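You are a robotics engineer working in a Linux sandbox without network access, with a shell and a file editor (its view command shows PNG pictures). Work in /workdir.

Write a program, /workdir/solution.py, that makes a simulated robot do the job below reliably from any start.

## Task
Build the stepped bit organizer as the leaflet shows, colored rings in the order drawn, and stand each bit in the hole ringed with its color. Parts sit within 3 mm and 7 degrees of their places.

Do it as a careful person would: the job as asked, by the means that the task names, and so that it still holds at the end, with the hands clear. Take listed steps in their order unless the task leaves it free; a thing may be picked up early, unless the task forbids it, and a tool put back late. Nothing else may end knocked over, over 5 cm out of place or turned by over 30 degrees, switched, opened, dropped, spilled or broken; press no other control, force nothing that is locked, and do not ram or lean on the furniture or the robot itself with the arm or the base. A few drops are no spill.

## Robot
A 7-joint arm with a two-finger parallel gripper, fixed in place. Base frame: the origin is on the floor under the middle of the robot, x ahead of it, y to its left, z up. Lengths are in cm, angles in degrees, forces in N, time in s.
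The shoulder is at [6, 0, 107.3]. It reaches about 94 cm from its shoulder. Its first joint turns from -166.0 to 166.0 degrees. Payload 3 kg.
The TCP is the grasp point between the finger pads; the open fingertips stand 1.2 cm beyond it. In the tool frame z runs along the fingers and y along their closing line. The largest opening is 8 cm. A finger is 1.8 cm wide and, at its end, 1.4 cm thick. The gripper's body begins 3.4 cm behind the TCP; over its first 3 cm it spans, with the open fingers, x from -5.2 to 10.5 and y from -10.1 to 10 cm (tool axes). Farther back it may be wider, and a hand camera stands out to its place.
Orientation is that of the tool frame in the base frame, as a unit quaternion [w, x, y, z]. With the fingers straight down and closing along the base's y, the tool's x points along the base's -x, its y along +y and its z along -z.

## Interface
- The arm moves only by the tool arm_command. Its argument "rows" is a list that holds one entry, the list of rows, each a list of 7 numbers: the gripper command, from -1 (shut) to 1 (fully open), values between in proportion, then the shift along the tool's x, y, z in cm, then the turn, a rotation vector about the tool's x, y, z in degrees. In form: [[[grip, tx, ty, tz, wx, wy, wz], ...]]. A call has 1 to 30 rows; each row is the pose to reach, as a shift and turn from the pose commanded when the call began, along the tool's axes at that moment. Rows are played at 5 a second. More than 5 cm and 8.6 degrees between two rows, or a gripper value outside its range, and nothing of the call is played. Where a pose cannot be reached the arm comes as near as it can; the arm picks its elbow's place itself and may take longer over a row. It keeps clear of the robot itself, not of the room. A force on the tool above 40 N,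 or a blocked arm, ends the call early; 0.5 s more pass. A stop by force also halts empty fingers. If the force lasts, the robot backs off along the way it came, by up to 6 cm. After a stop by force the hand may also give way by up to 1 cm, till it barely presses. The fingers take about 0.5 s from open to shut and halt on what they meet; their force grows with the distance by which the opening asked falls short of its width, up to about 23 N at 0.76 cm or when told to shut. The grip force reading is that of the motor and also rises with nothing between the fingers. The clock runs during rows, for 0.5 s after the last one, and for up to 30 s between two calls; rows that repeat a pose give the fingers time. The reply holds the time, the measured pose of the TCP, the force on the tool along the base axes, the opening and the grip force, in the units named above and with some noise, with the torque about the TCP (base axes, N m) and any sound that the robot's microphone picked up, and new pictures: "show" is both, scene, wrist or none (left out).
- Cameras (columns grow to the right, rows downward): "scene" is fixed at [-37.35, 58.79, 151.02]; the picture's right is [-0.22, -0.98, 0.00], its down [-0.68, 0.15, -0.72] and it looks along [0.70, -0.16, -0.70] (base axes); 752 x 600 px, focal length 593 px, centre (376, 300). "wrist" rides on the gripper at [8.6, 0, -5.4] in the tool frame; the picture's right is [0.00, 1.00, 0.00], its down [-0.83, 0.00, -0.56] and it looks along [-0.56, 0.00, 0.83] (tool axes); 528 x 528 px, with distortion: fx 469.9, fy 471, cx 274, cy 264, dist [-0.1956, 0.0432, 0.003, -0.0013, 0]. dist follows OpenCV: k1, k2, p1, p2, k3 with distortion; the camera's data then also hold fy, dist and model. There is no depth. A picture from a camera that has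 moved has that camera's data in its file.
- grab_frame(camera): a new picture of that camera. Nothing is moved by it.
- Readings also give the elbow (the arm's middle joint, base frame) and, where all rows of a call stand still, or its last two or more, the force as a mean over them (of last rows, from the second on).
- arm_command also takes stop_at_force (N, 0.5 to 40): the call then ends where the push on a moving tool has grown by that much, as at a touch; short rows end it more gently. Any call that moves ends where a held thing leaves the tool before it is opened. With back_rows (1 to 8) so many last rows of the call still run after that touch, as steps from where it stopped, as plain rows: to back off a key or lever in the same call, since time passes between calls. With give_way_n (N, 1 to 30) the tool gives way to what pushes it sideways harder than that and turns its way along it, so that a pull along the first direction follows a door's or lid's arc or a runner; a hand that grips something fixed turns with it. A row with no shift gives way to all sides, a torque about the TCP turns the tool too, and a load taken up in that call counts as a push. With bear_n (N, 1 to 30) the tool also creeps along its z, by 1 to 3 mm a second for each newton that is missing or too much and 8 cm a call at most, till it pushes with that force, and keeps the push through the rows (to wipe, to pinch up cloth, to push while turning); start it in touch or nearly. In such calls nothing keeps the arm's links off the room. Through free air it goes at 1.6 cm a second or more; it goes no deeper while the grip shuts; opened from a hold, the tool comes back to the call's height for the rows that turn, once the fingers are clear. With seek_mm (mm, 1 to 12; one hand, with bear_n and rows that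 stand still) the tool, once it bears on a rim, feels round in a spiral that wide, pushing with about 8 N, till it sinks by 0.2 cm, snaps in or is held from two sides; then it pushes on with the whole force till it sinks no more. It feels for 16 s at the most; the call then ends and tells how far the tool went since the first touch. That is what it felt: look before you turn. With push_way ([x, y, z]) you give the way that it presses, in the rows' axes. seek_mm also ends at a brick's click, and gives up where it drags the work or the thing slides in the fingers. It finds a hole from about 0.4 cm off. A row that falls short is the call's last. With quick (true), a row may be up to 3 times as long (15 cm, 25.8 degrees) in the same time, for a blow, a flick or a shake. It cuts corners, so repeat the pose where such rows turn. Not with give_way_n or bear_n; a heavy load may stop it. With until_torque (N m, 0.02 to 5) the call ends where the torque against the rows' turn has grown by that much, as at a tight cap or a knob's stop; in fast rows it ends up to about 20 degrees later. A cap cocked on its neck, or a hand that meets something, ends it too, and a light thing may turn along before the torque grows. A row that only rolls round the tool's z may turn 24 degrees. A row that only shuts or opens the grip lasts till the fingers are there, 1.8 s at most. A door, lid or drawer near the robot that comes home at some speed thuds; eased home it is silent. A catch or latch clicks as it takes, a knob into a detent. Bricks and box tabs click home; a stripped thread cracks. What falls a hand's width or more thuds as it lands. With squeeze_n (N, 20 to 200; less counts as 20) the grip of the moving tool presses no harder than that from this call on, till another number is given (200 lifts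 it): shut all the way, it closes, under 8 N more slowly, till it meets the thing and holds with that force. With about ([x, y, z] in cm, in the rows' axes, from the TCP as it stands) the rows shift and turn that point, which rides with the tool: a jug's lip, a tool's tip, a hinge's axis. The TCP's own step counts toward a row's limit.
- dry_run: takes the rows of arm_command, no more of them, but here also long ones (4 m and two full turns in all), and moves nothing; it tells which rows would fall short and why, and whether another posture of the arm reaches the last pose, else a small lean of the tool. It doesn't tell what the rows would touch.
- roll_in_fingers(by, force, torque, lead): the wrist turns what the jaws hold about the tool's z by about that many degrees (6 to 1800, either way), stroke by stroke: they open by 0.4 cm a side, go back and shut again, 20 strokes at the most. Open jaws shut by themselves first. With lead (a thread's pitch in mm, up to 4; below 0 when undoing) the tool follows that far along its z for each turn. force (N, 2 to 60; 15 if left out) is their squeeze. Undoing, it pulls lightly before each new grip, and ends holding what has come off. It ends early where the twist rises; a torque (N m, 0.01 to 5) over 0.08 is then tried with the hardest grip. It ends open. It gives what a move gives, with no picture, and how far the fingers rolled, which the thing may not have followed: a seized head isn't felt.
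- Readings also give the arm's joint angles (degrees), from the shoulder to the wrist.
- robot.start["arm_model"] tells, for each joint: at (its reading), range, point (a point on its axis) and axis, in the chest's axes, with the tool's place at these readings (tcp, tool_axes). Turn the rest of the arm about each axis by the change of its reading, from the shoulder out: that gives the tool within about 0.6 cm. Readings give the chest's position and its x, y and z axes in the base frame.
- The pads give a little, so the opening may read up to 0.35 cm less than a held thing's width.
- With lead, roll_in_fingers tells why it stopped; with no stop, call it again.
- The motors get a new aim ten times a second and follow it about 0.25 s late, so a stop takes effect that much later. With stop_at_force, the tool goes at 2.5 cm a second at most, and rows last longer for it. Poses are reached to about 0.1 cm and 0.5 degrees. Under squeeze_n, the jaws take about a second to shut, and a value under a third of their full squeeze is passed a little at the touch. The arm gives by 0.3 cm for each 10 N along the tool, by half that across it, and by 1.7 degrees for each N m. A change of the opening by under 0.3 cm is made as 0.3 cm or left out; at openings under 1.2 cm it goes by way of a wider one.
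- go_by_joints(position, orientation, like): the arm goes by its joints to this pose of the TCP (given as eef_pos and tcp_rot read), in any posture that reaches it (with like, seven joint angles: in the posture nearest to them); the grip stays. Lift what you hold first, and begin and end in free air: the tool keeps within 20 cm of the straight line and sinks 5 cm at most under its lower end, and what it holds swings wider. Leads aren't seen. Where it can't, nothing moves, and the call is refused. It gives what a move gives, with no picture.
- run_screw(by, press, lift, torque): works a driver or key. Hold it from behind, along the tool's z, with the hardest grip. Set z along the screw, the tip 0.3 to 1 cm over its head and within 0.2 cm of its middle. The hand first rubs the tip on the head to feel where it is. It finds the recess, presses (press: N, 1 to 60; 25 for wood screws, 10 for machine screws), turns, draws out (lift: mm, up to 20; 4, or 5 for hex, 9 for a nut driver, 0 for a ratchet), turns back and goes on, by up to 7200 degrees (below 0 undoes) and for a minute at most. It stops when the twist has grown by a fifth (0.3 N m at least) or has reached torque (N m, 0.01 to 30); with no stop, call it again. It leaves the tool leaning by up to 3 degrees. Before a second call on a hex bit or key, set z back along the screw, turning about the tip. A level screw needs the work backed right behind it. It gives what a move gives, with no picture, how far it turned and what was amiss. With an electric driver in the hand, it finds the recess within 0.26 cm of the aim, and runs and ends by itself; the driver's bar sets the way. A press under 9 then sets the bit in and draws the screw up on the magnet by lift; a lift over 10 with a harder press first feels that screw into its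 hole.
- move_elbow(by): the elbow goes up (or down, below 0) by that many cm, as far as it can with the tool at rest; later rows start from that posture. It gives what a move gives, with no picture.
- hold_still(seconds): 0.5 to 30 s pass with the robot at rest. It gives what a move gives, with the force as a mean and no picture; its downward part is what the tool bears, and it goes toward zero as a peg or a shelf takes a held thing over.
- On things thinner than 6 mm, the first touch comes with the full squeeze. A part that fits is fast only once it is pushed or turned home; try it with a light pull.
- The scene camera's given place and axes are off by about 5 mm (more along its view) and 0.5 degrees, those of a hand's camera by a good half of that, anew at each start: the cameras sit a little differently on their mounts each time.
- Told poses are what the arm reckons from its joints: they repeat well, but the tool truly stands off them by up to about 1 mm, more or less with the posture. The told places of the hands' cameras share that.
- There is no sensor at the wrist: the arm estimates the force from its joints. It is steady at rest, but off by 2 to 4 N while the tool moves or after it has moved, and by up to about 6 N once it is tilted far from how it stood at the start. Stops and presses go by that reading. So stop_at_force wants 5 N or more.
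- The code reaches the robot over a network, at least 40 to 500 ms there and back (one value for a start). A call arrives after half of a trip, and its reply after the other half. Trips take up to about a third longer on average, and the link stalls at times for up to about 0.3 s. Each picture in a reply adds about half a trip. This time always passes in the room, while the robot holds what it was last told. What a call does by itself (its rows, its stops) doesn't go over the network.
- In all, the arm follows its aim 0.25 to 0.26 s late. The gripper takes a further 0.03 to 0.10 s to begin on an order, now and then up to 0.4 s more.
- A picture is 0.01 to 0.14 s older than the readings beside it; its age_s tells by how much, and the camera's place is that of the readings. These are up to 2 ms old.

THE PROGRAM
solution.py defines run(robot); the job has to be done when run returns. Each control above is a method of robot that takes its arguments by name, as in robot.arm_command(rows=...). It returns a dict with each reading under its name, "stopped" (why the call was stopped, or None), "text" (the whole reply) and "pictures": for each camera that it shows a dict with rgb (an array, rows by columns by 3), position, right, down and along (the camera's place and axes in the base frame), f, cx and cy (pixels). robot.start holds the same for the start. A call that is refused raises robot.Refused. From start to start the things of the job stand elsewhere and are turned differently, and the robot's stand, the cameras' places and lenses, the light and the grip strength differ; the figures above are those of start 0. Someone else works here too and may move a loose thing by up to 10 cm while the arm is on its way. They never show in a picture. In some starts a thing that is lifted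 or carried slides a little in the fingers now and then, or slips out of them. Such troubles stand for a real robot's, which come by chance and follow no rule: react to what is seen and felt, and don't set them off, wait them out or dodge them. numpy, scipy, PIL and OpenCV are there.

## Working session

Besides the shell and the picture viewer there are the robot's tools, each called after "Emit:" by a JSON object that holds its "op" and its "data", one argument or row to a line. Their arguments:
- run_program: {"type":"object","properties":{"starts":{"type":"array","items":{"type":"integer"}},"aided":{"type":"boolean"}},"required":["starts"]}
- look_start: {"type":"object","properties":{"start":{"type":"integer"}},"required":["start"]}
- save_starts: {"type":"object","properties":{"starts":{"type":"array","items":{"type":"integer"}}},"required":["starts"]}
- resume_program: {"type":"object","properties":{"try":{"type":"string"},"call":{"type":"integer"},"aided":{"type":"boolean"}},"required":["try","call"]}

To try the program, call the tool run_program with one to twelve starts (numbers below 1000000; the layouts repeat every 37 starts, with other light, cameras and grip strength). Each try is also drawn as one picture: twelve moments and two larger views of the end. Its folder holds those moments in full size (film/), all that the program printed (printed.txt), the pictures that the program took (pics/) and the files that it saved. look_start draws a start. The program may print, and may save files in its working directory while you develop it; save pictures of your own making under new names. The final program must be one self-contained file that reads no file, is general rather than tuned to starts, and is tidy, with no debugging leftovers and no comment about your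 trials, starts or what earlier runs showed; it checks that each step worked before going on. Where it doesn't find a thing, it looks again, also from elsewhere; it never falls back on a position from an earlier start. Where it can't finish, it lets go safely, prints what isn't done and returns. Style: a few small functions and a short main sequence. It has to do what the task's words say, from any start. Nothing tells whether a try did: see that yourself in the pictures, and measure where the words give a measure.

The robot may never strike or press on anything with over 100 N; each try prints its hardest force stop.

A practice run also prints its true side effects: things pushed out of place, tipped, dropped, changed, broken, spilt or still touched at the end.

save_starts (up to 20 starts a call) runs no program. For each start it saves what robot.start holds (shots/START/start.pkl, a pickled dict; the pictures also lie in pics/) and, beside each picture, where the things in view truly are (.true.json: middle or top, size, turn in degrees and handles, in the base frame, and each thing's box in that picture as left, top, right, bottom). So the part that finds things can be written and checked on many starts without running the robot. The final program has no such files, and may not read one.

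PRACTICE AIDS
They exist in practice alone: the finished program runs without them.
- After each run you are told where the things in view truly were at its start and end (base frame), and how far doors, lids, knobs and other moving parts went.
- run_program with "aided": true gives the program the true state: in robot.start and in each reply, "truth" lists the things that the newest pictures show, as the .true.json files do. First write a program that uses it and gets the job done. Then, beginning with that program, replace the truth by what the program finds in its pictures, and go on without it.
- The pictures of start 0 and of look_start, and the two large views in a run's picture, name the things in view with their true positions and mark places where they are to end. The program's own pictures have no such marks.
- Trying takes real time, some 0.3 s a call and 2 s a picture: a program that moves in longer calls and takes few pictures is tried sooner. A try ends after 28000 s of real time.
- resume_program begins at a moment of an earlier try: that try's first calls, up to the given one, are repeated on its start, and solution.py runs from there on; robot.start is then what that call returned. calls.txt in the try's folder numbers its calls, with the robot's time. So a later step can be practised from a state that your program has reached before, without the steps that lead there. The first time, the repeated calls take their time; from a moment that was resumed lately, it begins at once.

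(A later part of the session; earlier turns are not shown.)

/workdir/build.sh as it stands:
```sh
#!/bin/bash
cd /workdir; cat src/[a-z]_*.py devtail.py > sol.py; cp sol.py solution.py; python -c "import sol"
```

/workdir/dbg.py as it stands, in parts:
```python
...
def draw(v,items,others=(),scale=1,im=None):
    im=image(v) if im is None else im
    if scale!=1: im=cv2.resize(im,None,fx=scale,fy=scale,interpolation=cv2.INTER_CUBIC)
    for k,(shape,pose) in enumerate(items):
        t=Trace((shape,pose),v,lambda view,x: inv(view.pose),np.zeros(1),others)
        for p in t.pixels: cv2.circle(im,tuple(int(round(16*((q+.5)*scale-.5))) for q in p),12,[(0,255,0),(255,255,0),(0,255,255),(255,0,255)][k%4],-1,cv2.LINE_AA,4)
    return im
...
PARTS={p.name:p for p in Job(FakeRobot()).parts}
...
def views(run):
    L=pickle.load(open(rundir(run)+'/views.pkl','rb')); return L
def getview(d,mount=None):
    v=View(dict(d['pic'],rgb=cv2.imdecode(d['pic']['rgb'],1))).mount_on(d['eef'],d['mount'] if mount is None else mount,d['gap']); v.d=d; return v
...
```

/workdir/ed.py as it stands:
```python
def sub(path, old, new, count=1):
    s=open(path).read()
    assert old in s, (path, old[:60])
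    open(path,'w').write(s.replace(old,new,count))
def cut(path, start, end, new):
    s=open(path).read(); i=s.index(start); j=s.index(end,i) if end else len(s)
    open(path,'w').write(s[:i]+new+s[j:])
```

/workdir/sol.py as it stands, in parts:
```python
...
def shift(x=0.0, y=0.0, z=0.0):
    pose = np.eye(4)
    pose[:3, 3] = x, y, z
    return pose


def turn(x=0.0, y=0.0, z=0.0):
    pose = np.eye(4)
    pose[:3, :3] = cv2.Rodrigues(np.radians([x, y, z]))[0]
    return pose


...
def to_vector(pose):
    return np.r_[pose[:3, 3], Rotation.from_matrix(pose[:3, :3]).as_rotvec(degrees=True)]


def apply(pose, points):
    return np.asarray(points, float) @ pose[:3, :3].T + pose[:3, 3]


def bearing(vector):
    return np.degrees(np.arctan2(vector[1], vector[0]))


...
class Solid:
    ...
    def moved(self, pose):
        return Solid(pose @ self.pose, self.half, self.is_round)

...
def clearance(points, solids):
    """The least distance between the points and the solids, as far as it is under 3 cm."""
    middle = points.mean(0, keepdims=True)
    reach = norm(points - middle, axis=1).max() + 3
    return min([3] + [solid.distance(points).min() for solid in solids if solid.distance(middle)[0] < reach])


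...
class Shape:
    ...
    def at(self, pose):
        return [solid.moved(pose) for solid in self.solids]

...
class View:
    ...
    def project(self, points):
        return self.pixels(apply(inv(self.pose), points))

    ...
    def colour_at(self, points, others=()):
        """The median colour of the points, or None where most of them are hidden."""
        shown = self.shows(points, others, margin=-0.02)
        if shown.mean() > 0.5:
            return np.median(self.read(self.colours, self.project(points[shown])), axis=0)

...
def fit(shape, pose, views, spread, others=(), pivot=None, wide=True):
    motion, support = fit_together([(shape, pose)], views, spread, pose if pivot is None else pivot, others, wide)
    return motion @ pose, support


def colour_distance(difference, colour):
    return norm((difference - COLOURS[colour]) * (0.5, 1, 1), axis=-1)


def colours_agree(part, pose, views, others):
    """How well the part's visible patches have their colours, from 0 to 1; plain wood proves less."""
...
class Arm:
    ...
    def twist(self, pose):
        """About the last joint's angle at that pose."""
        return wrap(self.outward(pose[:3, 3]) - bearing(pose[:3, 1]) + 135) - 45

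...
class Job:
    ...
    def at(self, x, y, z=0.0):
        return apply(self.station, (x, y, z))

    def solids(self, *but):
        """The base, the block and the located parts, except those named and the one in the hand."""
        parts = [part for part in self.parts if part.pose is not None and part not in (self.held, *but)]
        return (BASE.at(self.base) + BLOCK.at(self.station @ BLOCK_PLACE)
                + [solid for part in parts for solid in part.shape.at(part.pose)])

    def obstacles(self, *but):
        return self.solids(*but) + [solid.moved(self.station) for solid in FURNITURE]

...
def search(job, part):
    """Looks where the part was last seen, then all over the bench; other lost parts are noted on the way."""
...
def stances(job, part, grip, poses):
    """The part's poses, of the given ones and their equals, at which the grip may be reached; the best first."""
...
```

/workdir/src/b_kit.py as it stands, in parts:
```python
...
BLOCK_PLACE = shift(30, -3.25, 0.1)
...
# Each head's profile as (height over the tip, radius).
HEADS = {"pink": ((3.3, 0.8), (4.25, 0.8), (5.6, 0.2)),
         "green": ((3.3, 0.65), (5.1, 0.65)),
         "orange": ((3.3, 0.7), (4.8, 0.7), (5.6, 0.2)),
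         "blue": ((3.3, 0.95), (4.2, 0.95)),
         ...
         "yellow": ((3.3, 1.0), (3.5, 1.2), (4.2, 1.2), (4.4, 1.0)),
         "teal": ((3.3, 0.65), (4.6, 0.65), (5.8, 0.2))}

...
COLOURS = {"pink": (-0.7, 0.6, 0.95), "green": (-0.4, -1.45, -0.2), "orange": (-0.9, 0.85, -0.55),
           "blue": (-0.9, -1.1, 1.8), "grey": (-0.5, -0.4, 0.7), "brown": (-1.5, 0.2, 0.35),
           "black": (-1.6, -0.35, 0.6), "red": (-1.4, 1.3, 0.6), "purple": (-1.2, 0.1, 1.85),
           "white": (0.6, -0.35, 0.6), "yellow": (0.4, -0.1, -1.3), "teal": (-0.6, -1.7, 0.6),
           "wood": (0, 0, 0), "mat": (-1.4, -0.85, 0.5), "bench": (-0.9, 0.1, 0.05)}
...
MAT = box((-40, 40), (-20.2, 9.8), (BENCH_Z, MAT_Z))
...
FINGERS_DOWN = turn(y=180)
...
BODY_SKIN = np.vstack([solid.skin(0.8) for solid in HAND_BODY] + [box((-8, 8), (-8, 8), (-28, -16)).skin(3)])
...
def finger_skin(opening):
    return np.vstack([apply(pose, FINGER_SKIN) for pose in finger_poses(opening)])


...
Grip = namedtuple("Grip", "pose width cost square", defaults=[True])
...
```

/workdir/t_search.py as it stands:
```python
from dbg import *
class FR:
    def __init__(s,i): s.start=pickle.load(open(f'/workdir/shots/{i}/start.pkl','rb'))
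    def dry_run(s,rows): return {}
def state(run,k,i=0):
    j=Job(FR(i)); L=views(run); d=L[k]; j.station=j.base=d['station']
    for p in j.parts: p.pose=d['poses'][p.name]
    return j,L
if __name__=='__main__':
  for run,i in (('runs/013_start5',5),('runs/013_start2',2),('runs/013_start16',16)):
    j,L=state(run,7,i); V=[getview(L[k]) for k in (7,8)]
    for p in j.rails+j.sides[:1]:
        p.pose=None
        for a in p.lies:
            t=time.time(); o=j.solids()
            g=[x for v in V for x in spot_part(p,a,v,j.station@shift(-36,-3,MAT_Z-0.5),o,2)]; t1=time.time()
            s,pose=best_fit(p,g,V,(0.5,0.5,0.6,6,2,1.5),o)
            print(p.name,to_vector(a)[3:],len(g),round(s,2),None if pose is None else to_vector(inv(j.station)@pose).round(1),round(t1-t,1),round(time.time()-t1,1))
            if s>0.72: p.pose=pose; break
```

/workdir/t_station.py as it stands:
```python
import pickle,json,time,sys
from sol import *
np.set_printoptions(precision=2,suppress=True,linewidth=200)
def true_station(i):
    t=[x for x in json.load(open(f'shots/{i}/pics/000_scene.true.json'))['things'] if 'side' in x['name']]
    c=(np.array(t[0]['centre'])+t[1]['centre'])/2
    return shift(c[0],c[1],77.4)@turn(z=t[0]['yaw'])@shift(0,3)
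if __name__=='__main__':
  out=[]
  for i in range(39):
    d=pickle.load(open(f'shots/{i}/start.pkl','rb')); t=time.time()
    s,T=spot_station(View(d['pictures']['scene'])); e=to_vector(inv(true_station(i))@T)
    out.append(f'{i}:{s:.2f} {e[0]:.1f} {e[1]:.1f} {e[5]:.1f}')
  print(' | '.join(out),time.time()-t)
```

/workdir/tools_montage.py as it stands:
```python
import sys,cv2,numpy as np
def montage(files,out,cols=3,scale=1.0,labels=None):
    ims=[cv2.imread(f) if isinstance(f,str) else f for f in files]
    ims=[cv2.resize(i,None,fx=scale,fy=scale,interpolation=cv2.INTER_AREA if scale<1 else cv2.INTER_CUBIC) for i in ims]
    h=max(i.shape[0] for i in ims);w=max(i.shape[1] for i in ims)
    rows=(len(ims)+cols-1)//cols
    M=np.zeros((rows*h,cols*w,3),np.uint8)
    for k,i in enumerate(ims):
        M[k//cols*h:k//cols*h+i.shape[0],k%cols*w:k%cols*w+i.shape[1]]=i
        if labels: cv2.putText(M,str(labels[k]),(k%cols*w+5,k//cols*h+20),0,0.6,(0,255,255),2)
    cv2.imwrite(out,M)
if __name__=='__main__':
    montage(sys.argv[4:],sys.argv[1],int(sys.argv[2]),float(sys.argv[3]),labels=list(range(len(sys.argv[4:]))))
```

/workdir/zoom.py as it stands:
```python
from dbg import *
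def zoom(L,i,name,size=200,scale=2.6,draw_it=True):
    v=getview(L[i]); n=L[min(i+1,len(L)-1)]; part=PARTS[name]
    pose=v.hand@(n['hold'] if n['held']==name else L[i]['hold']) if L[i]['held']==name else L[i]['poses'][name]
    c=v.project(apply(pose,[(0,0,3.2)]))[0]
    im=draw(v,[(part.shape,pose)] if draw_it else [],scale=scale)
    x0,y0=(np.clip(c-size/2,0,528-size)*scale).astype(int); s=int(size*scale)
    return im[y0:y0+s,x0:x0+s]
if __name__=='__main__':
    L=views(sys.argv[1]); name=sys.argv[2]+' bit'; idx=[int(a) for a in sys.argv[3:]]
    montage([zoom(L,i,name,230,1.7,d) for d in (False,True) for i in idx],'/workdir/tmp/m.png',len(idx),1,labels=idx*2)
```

```bash
cd /workdir; cat > stats.py <<'E'
import re,sys,glob
for r in sorted(sum([glob.glob(f'/workdir/runs/{int(a):03d}_*') for a in sys.argv[1:]],[])):
    out=[];cur=None
    for l in open(r+'/notes.txt'):
        m=re.search(r' take (\w+)',l)
        if m: out.append(' '+m[1][:3]+':'); continue
        m=re.search(r' (touch|down) \[\s*(\S+)\s+(\S+)\s+(\S+)',l)
        if m:
            z=float(m[4])
            if m[1]=='touch': out.append('.' if z<0.3 else 'w')
            elif z>=0.3: out.append('X')
        if 'SETBACK' in l: out.append('!')
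    print(r.split('/')[-1],''.join(out),l.split()[0])
E
python stats.py 13 14; grep -h -A12 "take orange" runs/014_start3/notes.txt | head -32 | cut -c1-140
```

```text
013_start16  lef:. rig:. fiv:. fou:. thr:. whi:. yel:. tea:w bro:. bla:w red:w pur:. pin:. gre:w ora:w blu:. gre:. 594s
013_start2  lef:. rig:w fiv:. fou:! 204s
013_start3  47s
013_start5  lef:. rig:. fiv:.!!!! 161s
014_start10  lef:. rig:. fiv:. fou:. thr:w whi:. yel:. tea:.X!wXwXwXwXwXw! tea:w bro:.!! bla:w red:w pur:. pin:. gre:w!!!!! blu:w gre:w 1179s
014_start2  lef:w rig:. fiv:. fou:w thr:! thr:. whi:. yel:. tea:w bro:. bla:w red:. pur:w pin:w pin:wXwXwXwXwXw pin:wXwXwXwXwXw pin:wXwXwXwXwXw pin:wXwXwXw gre:. ora:wXwXwXw blu:w gre:. 1141s
014_start20  lef:. rig:w fiv:w fou:w thr:. whi:w yel:. tea:. bro:w bla:w red:w pur:. pin:. gre:. ora:wXwXwXwXwX. ora:wXwXwXw blu:w gre:w 834s
014_start3  lef:. rig:. rig:! rig:. fiv:w fou:. thr:. whi:. yel:w tea:w bro:. bla:w red:w pur:. pin:w pin:wXwXwXw gre:. ora:wXwXwXwXwXwX!wXwXwXw ora:wXwXwXwXwXw ora:wXwXwXw blu:. gre:. 1228s
014_start32  lef:. rig:. fiv:. fou:.! fou:. thr:w whi:.!!!!! tea:w bro:. bla:w red:w pur:w pin:w gre:w ora:. ora:wXwXw blu:. gre:w 748s
014_start5  lef:w rig:w fiv:. fou:. fou:. fou:. thr:. whi:w yel:. tea:w bro:w bla:w red:w pur:. pin:. gre:w ora:.!.X!!!!! blu:w gre:w 1057s
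773s v108 take orange bit [  24.99    5.      2.7  -118.66  118.66   16.78] 2.80 1.50 [ 0.  -4.6  1.6  0.  -0.  90. ]
783s v109 hold [-0.21 -0.01  0.01 -0.26 -1.49  0.04] 0.52 1.30
790s v110 hold [-0.   -0.01  0.    0.06  0.05 -0.01] 0.60 1.30
790s v110 place [ 0.03 -0.08  0.06 -0.01  0.04  0.16] 0.89
790s v110 line up [-0.04  0.1  -0.04  0.03 -0.04  0.04] [0.04 0.1  0.04]
794s v110 touch [ 0.08 -0.01  1.55  0.15 -0.13 -0.03]
801s v111 hold [-0.01 -0.01  0.    0.04  0.13 -0.01] 0.65 1.30
801s v111 down [ 0.07 -0.02  1.53 -0.06  0.04 -0.4 ] [0.7, -1.3, 0.0]
806s v112 hold [ 0.01  0.   -0.01 -0.07  0.14  0.02] 0.57 1.30
806s v112 place [ 0.08 -0.07  0.07  0.    0.03  0.21] 0.87
806s v112 line up [-0.1   0.1  -0.06  0.02  0.18 -0.45] [0.1  0.1  0.06]
809s v112 touch [ 0.01 -0.03  1.54  0.    0.08  0.05]
817s v113 hold [-0.02  0.    0.01  0.03  0.25 -0.01] 0.68 1.30
--
963s v132 take orange bit [  24.98    4.92    2.66 -102.79  134.33   12.73] 2.80 0.80 [ 0.  -4.6  1.6  0.  -0.  90. ]
974s v133 hold [-0.07 -0.02 -0.04  0.47  0.07 -0.06] 0.67 1.30
981s v134 hold [-0.02  0.    0.   -0.03  0.06  0.  ] 0.62 1.30
981s v134 place [ 0.14 -0.05  0.06  0.    0.03  0.02] 0.92
981s v134 line up [-0.09  0.03  0.01  0.15  0.2  -0.26] [0.09 0.03 0.01]
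984s v134 touch [ 0.02  0.08  1.55 -0.16 -0.22  0.15]
992s v135 hold [-0.01  0.    0.   -0.17 -0.03  0.02] 0.64 1.30
992s v135 down [ 0.05 -0.01  1.55 -0.02 -0.33  0.  ] [1.5, -0.1, -1.0]
996s v136 hold [-0.01 -0.   -0.   -0.09  0.13  0.01] 0.61 1.30
996s v136 place [ 0.13 -0.06  0.07  0.01  0.02  0.05] 0.92
996s v136 line up [-0.14  0.13 -0.12  0.44  0.05  0.01] [0.14 0.13 0.12]
1000s v136 touch [-0.   -0.06  1.52 -0.17  0.13  0.1 ]
1008s v137 hold [-0.01  0.   -0.01 -0.07  0.29  0.01] 0.60 1.30
--
1084s v147 take orange bit [   0.16   -4.27    5.71  126.16 -126.13   -1.01] 2.80 0.00 [ 0.  -4.6  1.6  0.  -0.  90. ]
1094s v148 hold [-0.06 -0.02 -0.07 -0.45  0.16  0.  ] 0.75 1.30
1098s v149 hold [ 0.    0.   -0.    0.03 -0.06  0.  ] 0.62 1.30
1098s v149 place [ 0.07 -0.03  0.09  0.    0.03  0.03] 0.92
```

```bash
cd /workdir; python - <<'E'
from ed import *
sub('src/b_kit.py','(4.25, 0.8), (5.6, 0.2)','(4.23, 0.8), (5.5, 0.2)')
sub('src/b_kit.py','(4.8, 0.7), (5.6, 0.2)','(4.72, 0.7), (5.5, 0.2)')
sub('src/b_kit.py','(4.6, 0.65), (5.8, 0.2)','(4.52, 0.65), (5.7, 0.2)')
E
./build.sh; python - <<'E'
from zoom import *
L=views('runs/014_start3')
def z2(L,i,name,d):
    v=getview(L[i]); part=PARTS[name]; pose=v.hand@L[i+1]['hold']; c=v.project(apply(pose,[(0,0,1.5)]))[0]
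    rail=part.rail.name
    im=draw(v,[(part.shape,pose),(PARTS[rail].shape,L[i]['poses'][rail])] if d else [],scale=3); x0,y0=(c*3-[150,240]).astype(int); return im[y0:y0+480,x0:x0+300]
idx=[109,110,111,113,115]
montage([z2(L,i,'orange bit',d) for d in (0,1) for i in idx],'tmp/m.png',5,1,labels=idx*2)
E
```

```text
(no output)
```

View /workdir/tmp/m.png

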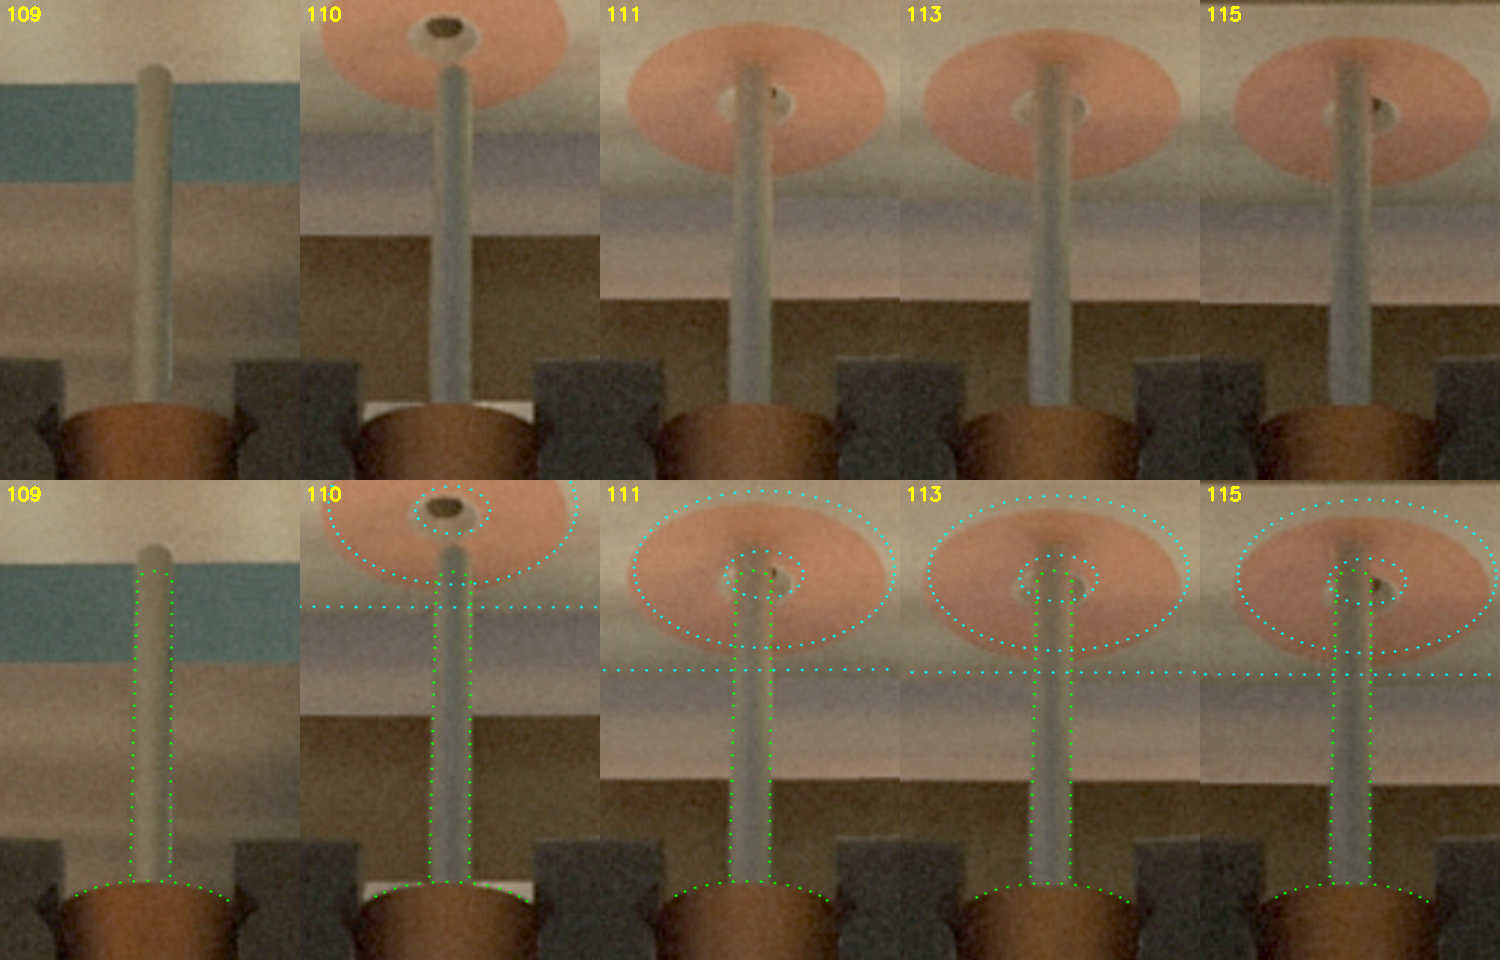

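```bash
cd /workdir; cat > slides.py <<'E'
import re,sys,glob,numpy as np
for r in sorted(sum([glob.glob(f'/workdir/runs/{int(a):03d}_*') for a in sys.argv[1:]],[])):
    name=None;prev=''
    for l in open(r+'/notes.txt'):
        m=re.search(r' take (\w+ \w+)',l)
        if m: name=m[1]
        m=re.search(r' hold \[(.*)\] (\S+)',l)
        if m:
            x=np.array(m[1].split(),float)
            if (np.abs(x[:3]).max()>0.17 or np.abs(x[3:]).max()>2.5) and name.split()[0] not in SKIP if (SKIP:=('pink','orange','teal')) else 1: print(r.split('/')[-1][4:],l.split()[1],name,'after',prev,x,m[2])
        prev=l.split()[2] if len(l.split())>2 else ''
E
sed -i 's/ and name.split()\[0\] not in SKIP if (SKIP:=(.pink.,.orange.,.teal.)) else 1:/ and name.split()[0] not in ("pink","orange","teal"):/' slides.py; python slides.py 13 14; grep -B3 -A8 "SETBACK install right" runs/014_start3/notes.txt | cut -c1-150;  grep -B3 -A4 "SETBACK install three" runs/014_start2/notes.txt | cut -c1-170
```

```text
start16 v68 red bit after touch [ 0.04 -0.   -0.04  0.34  2.58 -0.01] 0.63
start10 v36 three hole after place [ 0.01 -0.    0.23  0.02  0.01 -0.05] 0.91
start10 v94 black bit after touch [ 0.2  -0.   -0.19  0.1  -0.19 -0.01] 0.46
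start10 v97 red bit after take [ 0.11  0.01 -0.23  0.48 -0.02 -0.07] 0.90
start10 v179 blue bit after take [ 0.1   0.01 -0.24 -0.07 -0.17 -0.  ] 0.86
start2 v40 three hole after hold [ 0.    0.    0.4   0.06  0.05 -0.05] 0.91
start20 v45 yellow bit after take [ 0.08  0.02 -0.06  1.5   2.81  0.39] 0.80
start3 v16 right side after take [-0.53 -0.    1.64 -0.11 -8.55  0.17] 0.79
start3 v17 right side after hold [-0.26 -0.02  0.43 -0.44  2.49 -0.11] 0.85
start3 v39 four hole after hold [-0.   -0.    0.41 -0.08  0.02  0.08] 0.94
start3 v80 red bit after touch [ 0.    0.   -0.02 -0.23  2.72  0.04] 0.72
start5 v28 four hole after take [-0.03  0.17 -0.01 -3.08  0.1   0.38] 0.91
start5 v79 red bit after touch [ 0.01  0.01 -0.02  0.04  2.99 -0.  ] 0.63
start5 v166 blue bit after touch [-0.02  0.01 -0.   -0.31  3.39  0.01] 0.57
135s v20 seated? [-19.8  -14.07  -0.65  -1.12  -0.04  90.28]
139s v21 inspect right side 0.91 [ 0.02 -0.01  0.03 -0.12 -0.37 -0.18]
139s v21 take right side [-11.58 -14.03   3.93 179.68   0.16   1.35] 2.60 0.00 [11.9 -0.  -1.2  0.  -0.  -0. ]
147s v21 SETBACK install right side stopped in row 6: the held thing left the tool; the commanded pose is now the measured one [-11.58 -14.08   7.07 1
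164s v24 locate right side 0.86 [ -8.5  -14.07  -1.93   0.35  -0.26  89.74]
172s v25 inspect right side 0.93 [-0.02 -0.01  0.06 -0.24  0.46  0.16]
172s v25 take right side [-12.1  -14.08   3.92 179.93  -0.15   0.28] 2.60 0.00 [11.9 -0.  -1.2  0.  -0.  -0. ]
181s v26 hold [ 0.05 -0.01 -0.07 -0.16 -0.44 -0.04] 0.74 1.17
187s v27 hold [ 0.01  0.   -0.04 -0.03 -0.15  0.09] 0.74 1.17
187s v27 place [-0.01  0.    0.01  0.01  0.04  0.03] 0.94
191s v28 hold [-0.01  0.    0.01  0.09 -0.18  0.03] 0.77 1.17
191s v28 line up [ 0.05  0.1   0.01  0.49 -0.13  0.15] [0.06 0.1  0.07]
228s v33 inspect three hole rail 0.92 [ 0.   -0.08 -0.09  1.39  0.06 -0.07]
228s v33 take three hole rail [ -24.21   -3.04   -0.21 -127.11  127.23    0.23] 4.60 0.00 [ 0.   4.6  8.  -0.   0.   0. ]
238s v34 hold [-0.06  0.07  0.    0.06  0.11 -0.03] 0.91 3.18
239s v34 SETBACK install three hole rail stopped in row 3: the held thing left the tool; the commanded pose is now the measured one [ -24.25   -3.12    8.2  -127.    127.
252s v37 locate three hole rail 0.77 [-24.26  -3.14   0.17   0.42   0.02  90.03]
260s v38 inspect three hole rail 0.92 [ 0.01 -0.05 -0.04 -0.29  0.01 -0.07]
260s v38 take three hole rail [ -24.21   -3.13   -0.22 -127.11  127.19    0.26] 4.60 0.00 [ 0.   4.6  8.  -0.   0.   0. ]
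269s v39 hold [-0.    0.07 -0.01 -0.09  0.08  0.01] 0.87 3.18
```

```bash
cd /workdir; cat > t_plan.py <<'E'
from t_search import *
j,L=state('runs/014_start32',50,32); b=PARTS['yellow bit']; b=[p for p in j.parts if p.name=='yellow bit'][0]
print([p.name for p in j.parts if p.pose is None], to_vector(b.pose))
ob=j.obstacles(b)
for pitch in (-50,-45,-40,-35,-30,-25,-20,-15,12,20,28,36,42):
  for z in (3.85,4.2):
    g=Grip(shift(z=z)@FINGERS_DOWN@turn(y=pitch)@shift(z=-0.35),2.4,0)
    st=stances(j,b,g,[b.pose])
    res=[]
    for _,_,pose in st:
        h=pose@g.pose
        res.append((round(j.arm.twist(h)),round(float(clearance(apply(h,BODY_SKIN),ob)),1),round(float(clearance(apply(h,finger_skin(3.2)),ob)),1)))
    print(pitch,z,res)
E
python t_plan.py; grep -c dry_run runs/014_start32/calls.txt; grep -n "yellow" runs/014_start32/notes.txt | head -3; grep -n " 3[0-4][0-9]\.[0-9] s" runs/014_start32/calls.txt | awk '{print $4}' | uniq -c | head
```

```text
['white bit'] [ 91.667  16.778  75.906  -0.008  -0.007 -44.928]
-50 3.85 [(-34, -0.9, 0.7), (-19, -0.9, 0.2), (-4, -0.9, -0.4), (11, -0.9, 0.0), (26, -0.9, 0.1)]
-50 4.2 [(-34, -1.0, 0.8), (-19, -1.0, 0.4), (-4, -1.0, -0.0), (11, -1.0, 0.2), (26, -1.0, 0.3)]
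-45 3.85 [(-19, -1.0, 0.3), (-4, -1.0, -0.2), (11, -1.0, 0.1), (26, -1.0, 0.3)]
-45 4.2 [(-19, -0.9, 0.4), (-4, -0.9, 0.0), (11, -0.9, 0.4), (26, -0.9, 0.4)]
-40 3.85 [(-19, -0.3, 0.3), (-4, -0.3, 0.0), (11, -0.3, 0.4)]
-40 4.2 [(-19, -0.2, 0.4), (-4, -0.3, 0.2), (11, 0.0, 0.6), (26, 0.0, 0.6)]
-35 3.85 [(-4, -0.2, 0.1)]
-35 4.2 [(-4, -0.3, 0.3), (11, 0.9, 0.8)]
-30 3.85 []
-30 4.2 []
-25 3.85 []
-25 4.2 []
-20 3.85 []
-20 4.2 []
-15 3.85 []
-15 4.2 []
12 3.85 []
12 4.2 []
20 3.85 []
20 4.2 []
28 3.85 []
28 4.2 []
36 3.85 [(-169, -0.0, 0.6), (-184, -0.1, 0.1)]
36 4.2 [(-169, 0.2, 0.8), (-184, -0.1, 0.3)]
42 3.85 [(-154, -0.0, 0.3), (-169, -0.2, 0.3), (-184, -0.4, -0.0)]
42 4.2 [(-154, -0.0, 0.5), (-169, -0.1, 0.5), (-184, -0.1, 0.1)]
53
3:38s v6 bit yellow 11 0.24
99:324s v51 SETBACK install yellow bit no grip reaches it [  -6.38    4.73   16.03  127.12 -126.65    0.73]
100:326s v52 SETBACK install yellow bit no grip reaches it [  -6.38    4.73   16.03  127.12 -126.65    0.73]
     17 arm_command
      1 dry_run
      2 arm_command
      1 dry_run
      5 arm_command
```

```bash
cd /workdir; python - <<'E'
from dbg import *
for s in (2,3,5,32,10,20):
    L=views(f'runs/014_start{s}'); d=L[9]
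    print(s,[(k[:5],apply(p,(0,0,-1)).round(1).tolist()) for k,p in d['poses'].items() if 'rail' in k and p is not None])
from t_station import true_station
sh=np.array([6,0])
print(sorted({(round(float(norm(apply(true_station(i)@BLOCK_PLACE,(5,8.25,0))[:2]-sh)),1)) for i in range(37)}))
print(sorted({(round(float(true_station(i)[0,3]),1),round(float(true_station(i)[1,3]),1),round(bearing(true_station(i)[:,0]))) for i in range(37)}))
E
grep -h "inspect.*rail" runs/014*/notes.txt | awk '{ if ($7<0.7) print }' | head
```

```text
2 [('five ', [29.1, 61.0, 76.6]), ('four ', [20.3, 73.5, 76.1]), ('three', [33.5, 56.6, 76.6])]
3 [('five ', [27.6, 79.6, 75.0]), ('four ', [31.7, 72.3, 76.5]), ('three', [40.6, 63.4, 76.5])]
5 [('five ', [68.6, 22.5, 76.6]), ('four ', [73.7, 33.8, 75.8]), ('three', [68.6, 16.2, 76.6])]
32 [('five ', [39.7, 57.3, 76.5]), ('four ', [35.6, 70.8, 75.6]), ('three', [44.1, 52.9, 76.5])]
10 [('five ', [36.1, 68.0, 76.5]), ('four ', [24.4, 75.2, 76.1]), ('three', [40.6, 63.5, 76.5])]
20 [('five ', [36.2, 60.9, 76.5]), ('four ', [30.9, 73.9, 76.1]), ('three', [40.6, 56.5, 76.5])]
[68.6, 70.9, 73.2, 73.4, 75.3, 77.7, 77.9, 79.1, 79.8, 80.3, 82.1, 82.5, 82.7, 83.2, 84.4, 84.6, 86.5, 87.3, 88.9]
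[(42.1, 45.0, -45), (45.7, 41.4, -45), (45.7, 48.5, -45), (49.2, 37.9, -45), (49.2, 45.0, -45), (49.2, 52.0, -45), (52.7, 41.4, -45), (52.7, 48.5, -45), (52.7, 55.6, -45), (56.3, 30.8, -45), (56.3, 37.9, -45), (56.3, 45.0, -45), (56.3, 52.0, -45), (59.8, 34.4, -45), (59.8, 41.4, -45), (59.8, 48.5, -45), (63.4, 37.9, -45), (63.4, 45.0, -45), (71.6, -8.0, -90)]
222s v38 inspect three hole rail 0.68 [-0.03  0.01  0.   -0.14  0.07 -0.02]
288s v43 inspect three hole rail 0.57 [-0.01 -0.02 -0.01 -0.02  0.04  0.  ]
222s v33 inspect three hole rail 0.66 [ 0.01 -0.02  0.04  0.08  0.09  0.02]
200s v31 inspect four hole rail 0.09 [-0.09  0.1  -0.08 -0.12 -4.   -0.2 ]
293s v46 inspect three hole rail 0.68 [ 0.01 -0.   -0.06  0.13  0.19  0.02]
192s v31 inspect four hole rail 0.62 [ 0.05 -0.05 -0.02 -1.13  0.11 -0.01]
196s v32 inspect four hole rail 0.54 [ 0.02  0.01  0.02  1.71 -0.15  0.02]
214s v36 inspect four hole rail 0.54 [ 0.01 -0.   -0.01  0.08 -0.11  0.01]
276s v48 inspect three hole rail 0.55 [-0.01 -0.01 -0.   -0.18  0.02  0.01]
```

```bash
cd /workdir; grep "inspect.*rail" runs/014*/notes.txt | awk '{ if ($7<0.6) print }' | cut -c1-80; python - <<'E'
from t_search import *
ims=[]
for run,i,k,n in (('runs/014_start32',32,32,1),('runs/014_start32',32,36,1),('runs/014_start5',5,48,2),('runs/014_start2',2,43,2)):
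    j,L=state(run,k,i); r=j.rails[n]; v=getview(L[k]); o=j.solids(r)+[MAT.moved(j.station)]
    pose,s=fit(r.shape,r.pose,[v],r.spread,o); print(s,colours_agree(r,pose,[v],o))
    so=r.shape.at(pose)+o
    for colour,*patches in r.swatches:
        a,b=(v.colour_at(apply(pose,p),so) for p in patches)
        if a is not None and b is not None: print('  ',colour,(a-b).round(2),COLOURS[colour],colour_distance(a-b,colour).round(2))
    ims.append(draw(v,[(r.shape,pose)],o))
montage(ims,'tmp/m.png',4,0.8)
E
```

```text
runs/014_start2/notes.txt:288s v43 inspect three hole rail 0.57 [-0.01 -0.02 -0.
runs/014_start32/notes.txt:200s v31 inspect four hole rail 0.09 [-0.09  0.1  -0.
runs/014_start5/notes.txt:196s v32 inspect four hole rail 0.54 [ 0.02  0.01  0.0
runs/014_start5/notes.txt:214s v36 inspect four hole rail 0.54 [ 0.01 -0.   -0.0
runs/014_start5/notes.txt:276s v48 inspect three hole rail 0.55 [-0.01 -0.01 -0.Traceback (most recent call last):
    m, n = a.shape[-2:]
    ^^^^
ValueError: not enough values to unpack (expected 2, got 0)

During handling of the above exception, another exception occurred:

Traceback (most recent call last):
  File "<stdin>", line 5, in <module>
  File "/workdir/sol.py", line 524, in fit
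    motion, support = fit_together([(shape, pose)], views, spread, pose if pivot is None else pivot, others, wide)
                      ~~~~~~~~~~~~^^^^^^^^^^^^^^^^^^^^^^^^^^^^^^^^^^^^^^^^^^^^^^^^^^^^^^^^^^^^^^^^^^^^^^^^^^^^^^^^
  File "/workdir/sol.py", line 517, in fit_together
    back = inv(pivot)
numpy.linalg.LinAlgError: 0-dimensional array given. Array must be at least two-dimensional
```

View /workdir/tmp/m.png

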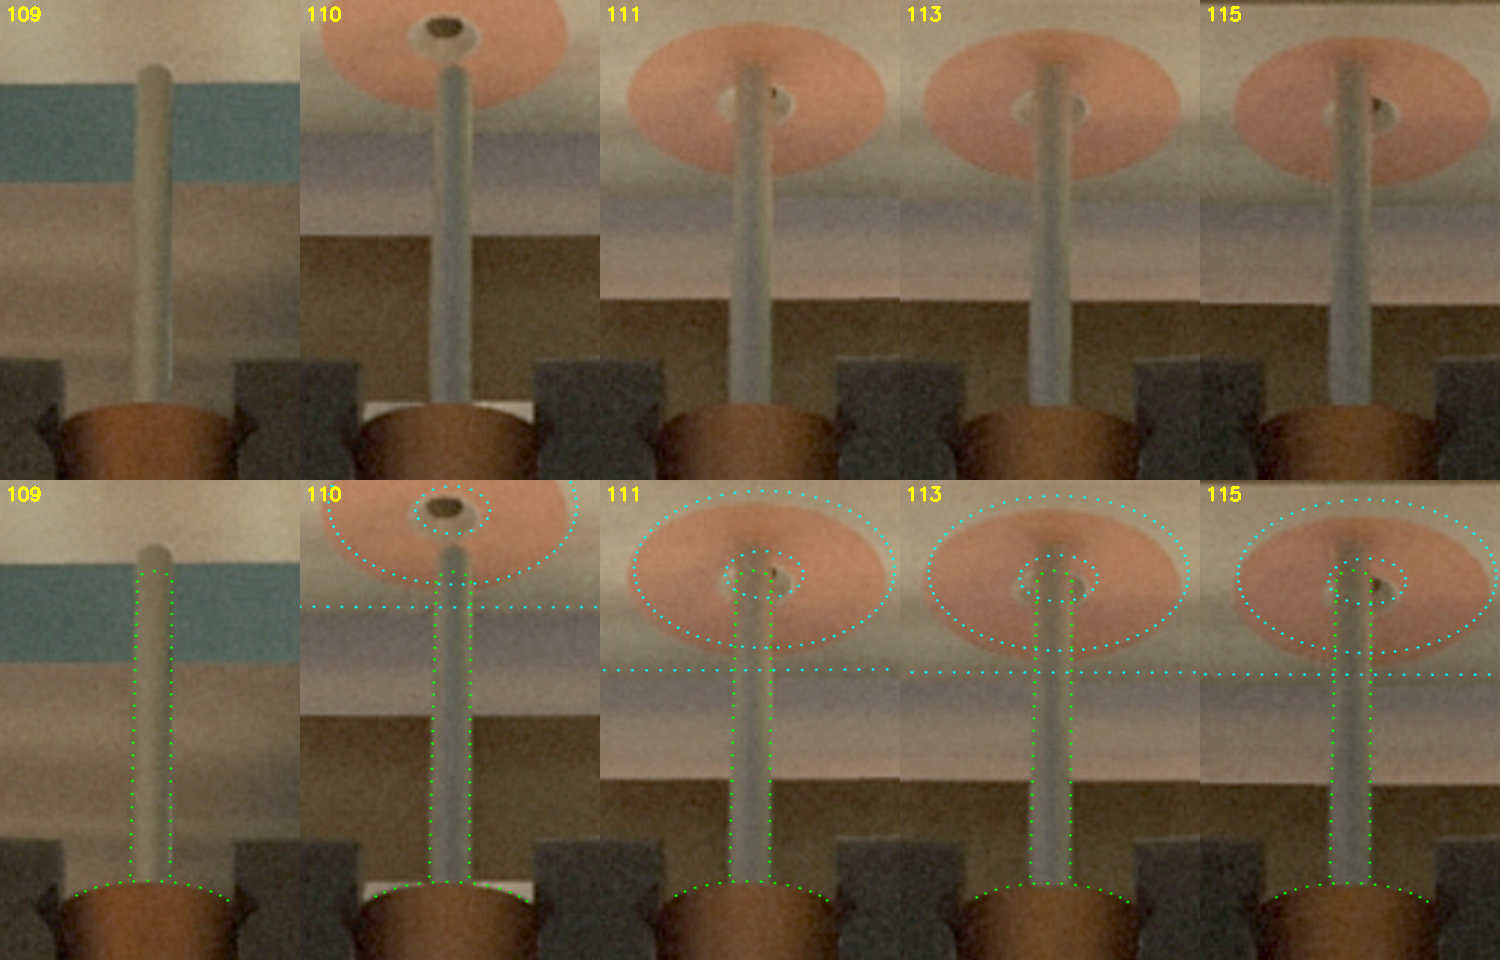

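```bash
cd /workdir; python - <<'E'
from t_search import *
ims=[]
for run,i,k,n in (('runs/014_start5',5,32,1),('runs/014_start5',5,36,1),('runs/014_start5',5,48,2),('runs/014_start2',2,43,2)):
    j,L=state(run,k,i); r=j.rails[n]; v=getview(L[k]); o=j.solids(r)+[MAT.moved(j.station)]
    pose,s=fit(r.shape,r.pose,[v],r.spread,o); print(s,colours_agree(r,pose,[v],o))
    so=r.shape.at(pose)+o
    for colour,*patches in r.swatches:
        a,b=(v.colour_at(apply(pose,p),so) for p in patches)
        if a is not None and b is not None: print('  ',colour,(a-b).round(2),COLOURS[colour],colour_distance(a-b,colour).round(2))
    ims.append(draw(v,[(r.shape,pose)],o))
montage(ims,'tmp/m.png',4,0.7)
E
```

```text
0.9815303054906555 0.5512838034932349
   brown [-1.93  0.52  0.16] (-1.5, 0.2, 0.35) 0.42
   black [-2.76 -0.41  0.81] (-1.6, -0.35, 0.6) 0.62
   red [-2.53  2.22  0.52] (-1.4, 1.3, 0.6) 1.08
0.9814714534087393 0.5436905424561225
   brown [-1.91  0.51  0.1 ] (-1.5, 0.2, 0.35) 0.45
   black [-2.76 -0.41  0.82] (-1.6, -0.35, 0.6) 0.62
   red [-2.53  2.23  0.49] (-1.4, 1.3, 0.6) 1.09
0.92077568074434 0.6008458106254949
   white [ 0.74 -0.45  0.76] (0.6, -0.35, 0.6) 0.2
   yellow [ 0.51 -0.17 -1.91] (0.4, -0.1, -1.3) 0.61
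   teal [-0.44 -2.66  0.81] (-0.6, -1.7, 0.6) 0.99
0.9081159780980942 0.6289375368335818
   white [ 0.74 -0.42  0.71] (0.6, -0.35, 0.6) 0.15
   yellow [ 0.51 -0.15 -1.89] (0.4, -0.1, -1.3) 0.59
   teal [-0.45 -2.62  0.79] (-0.6, -1.7, 0.6) 0.94
```

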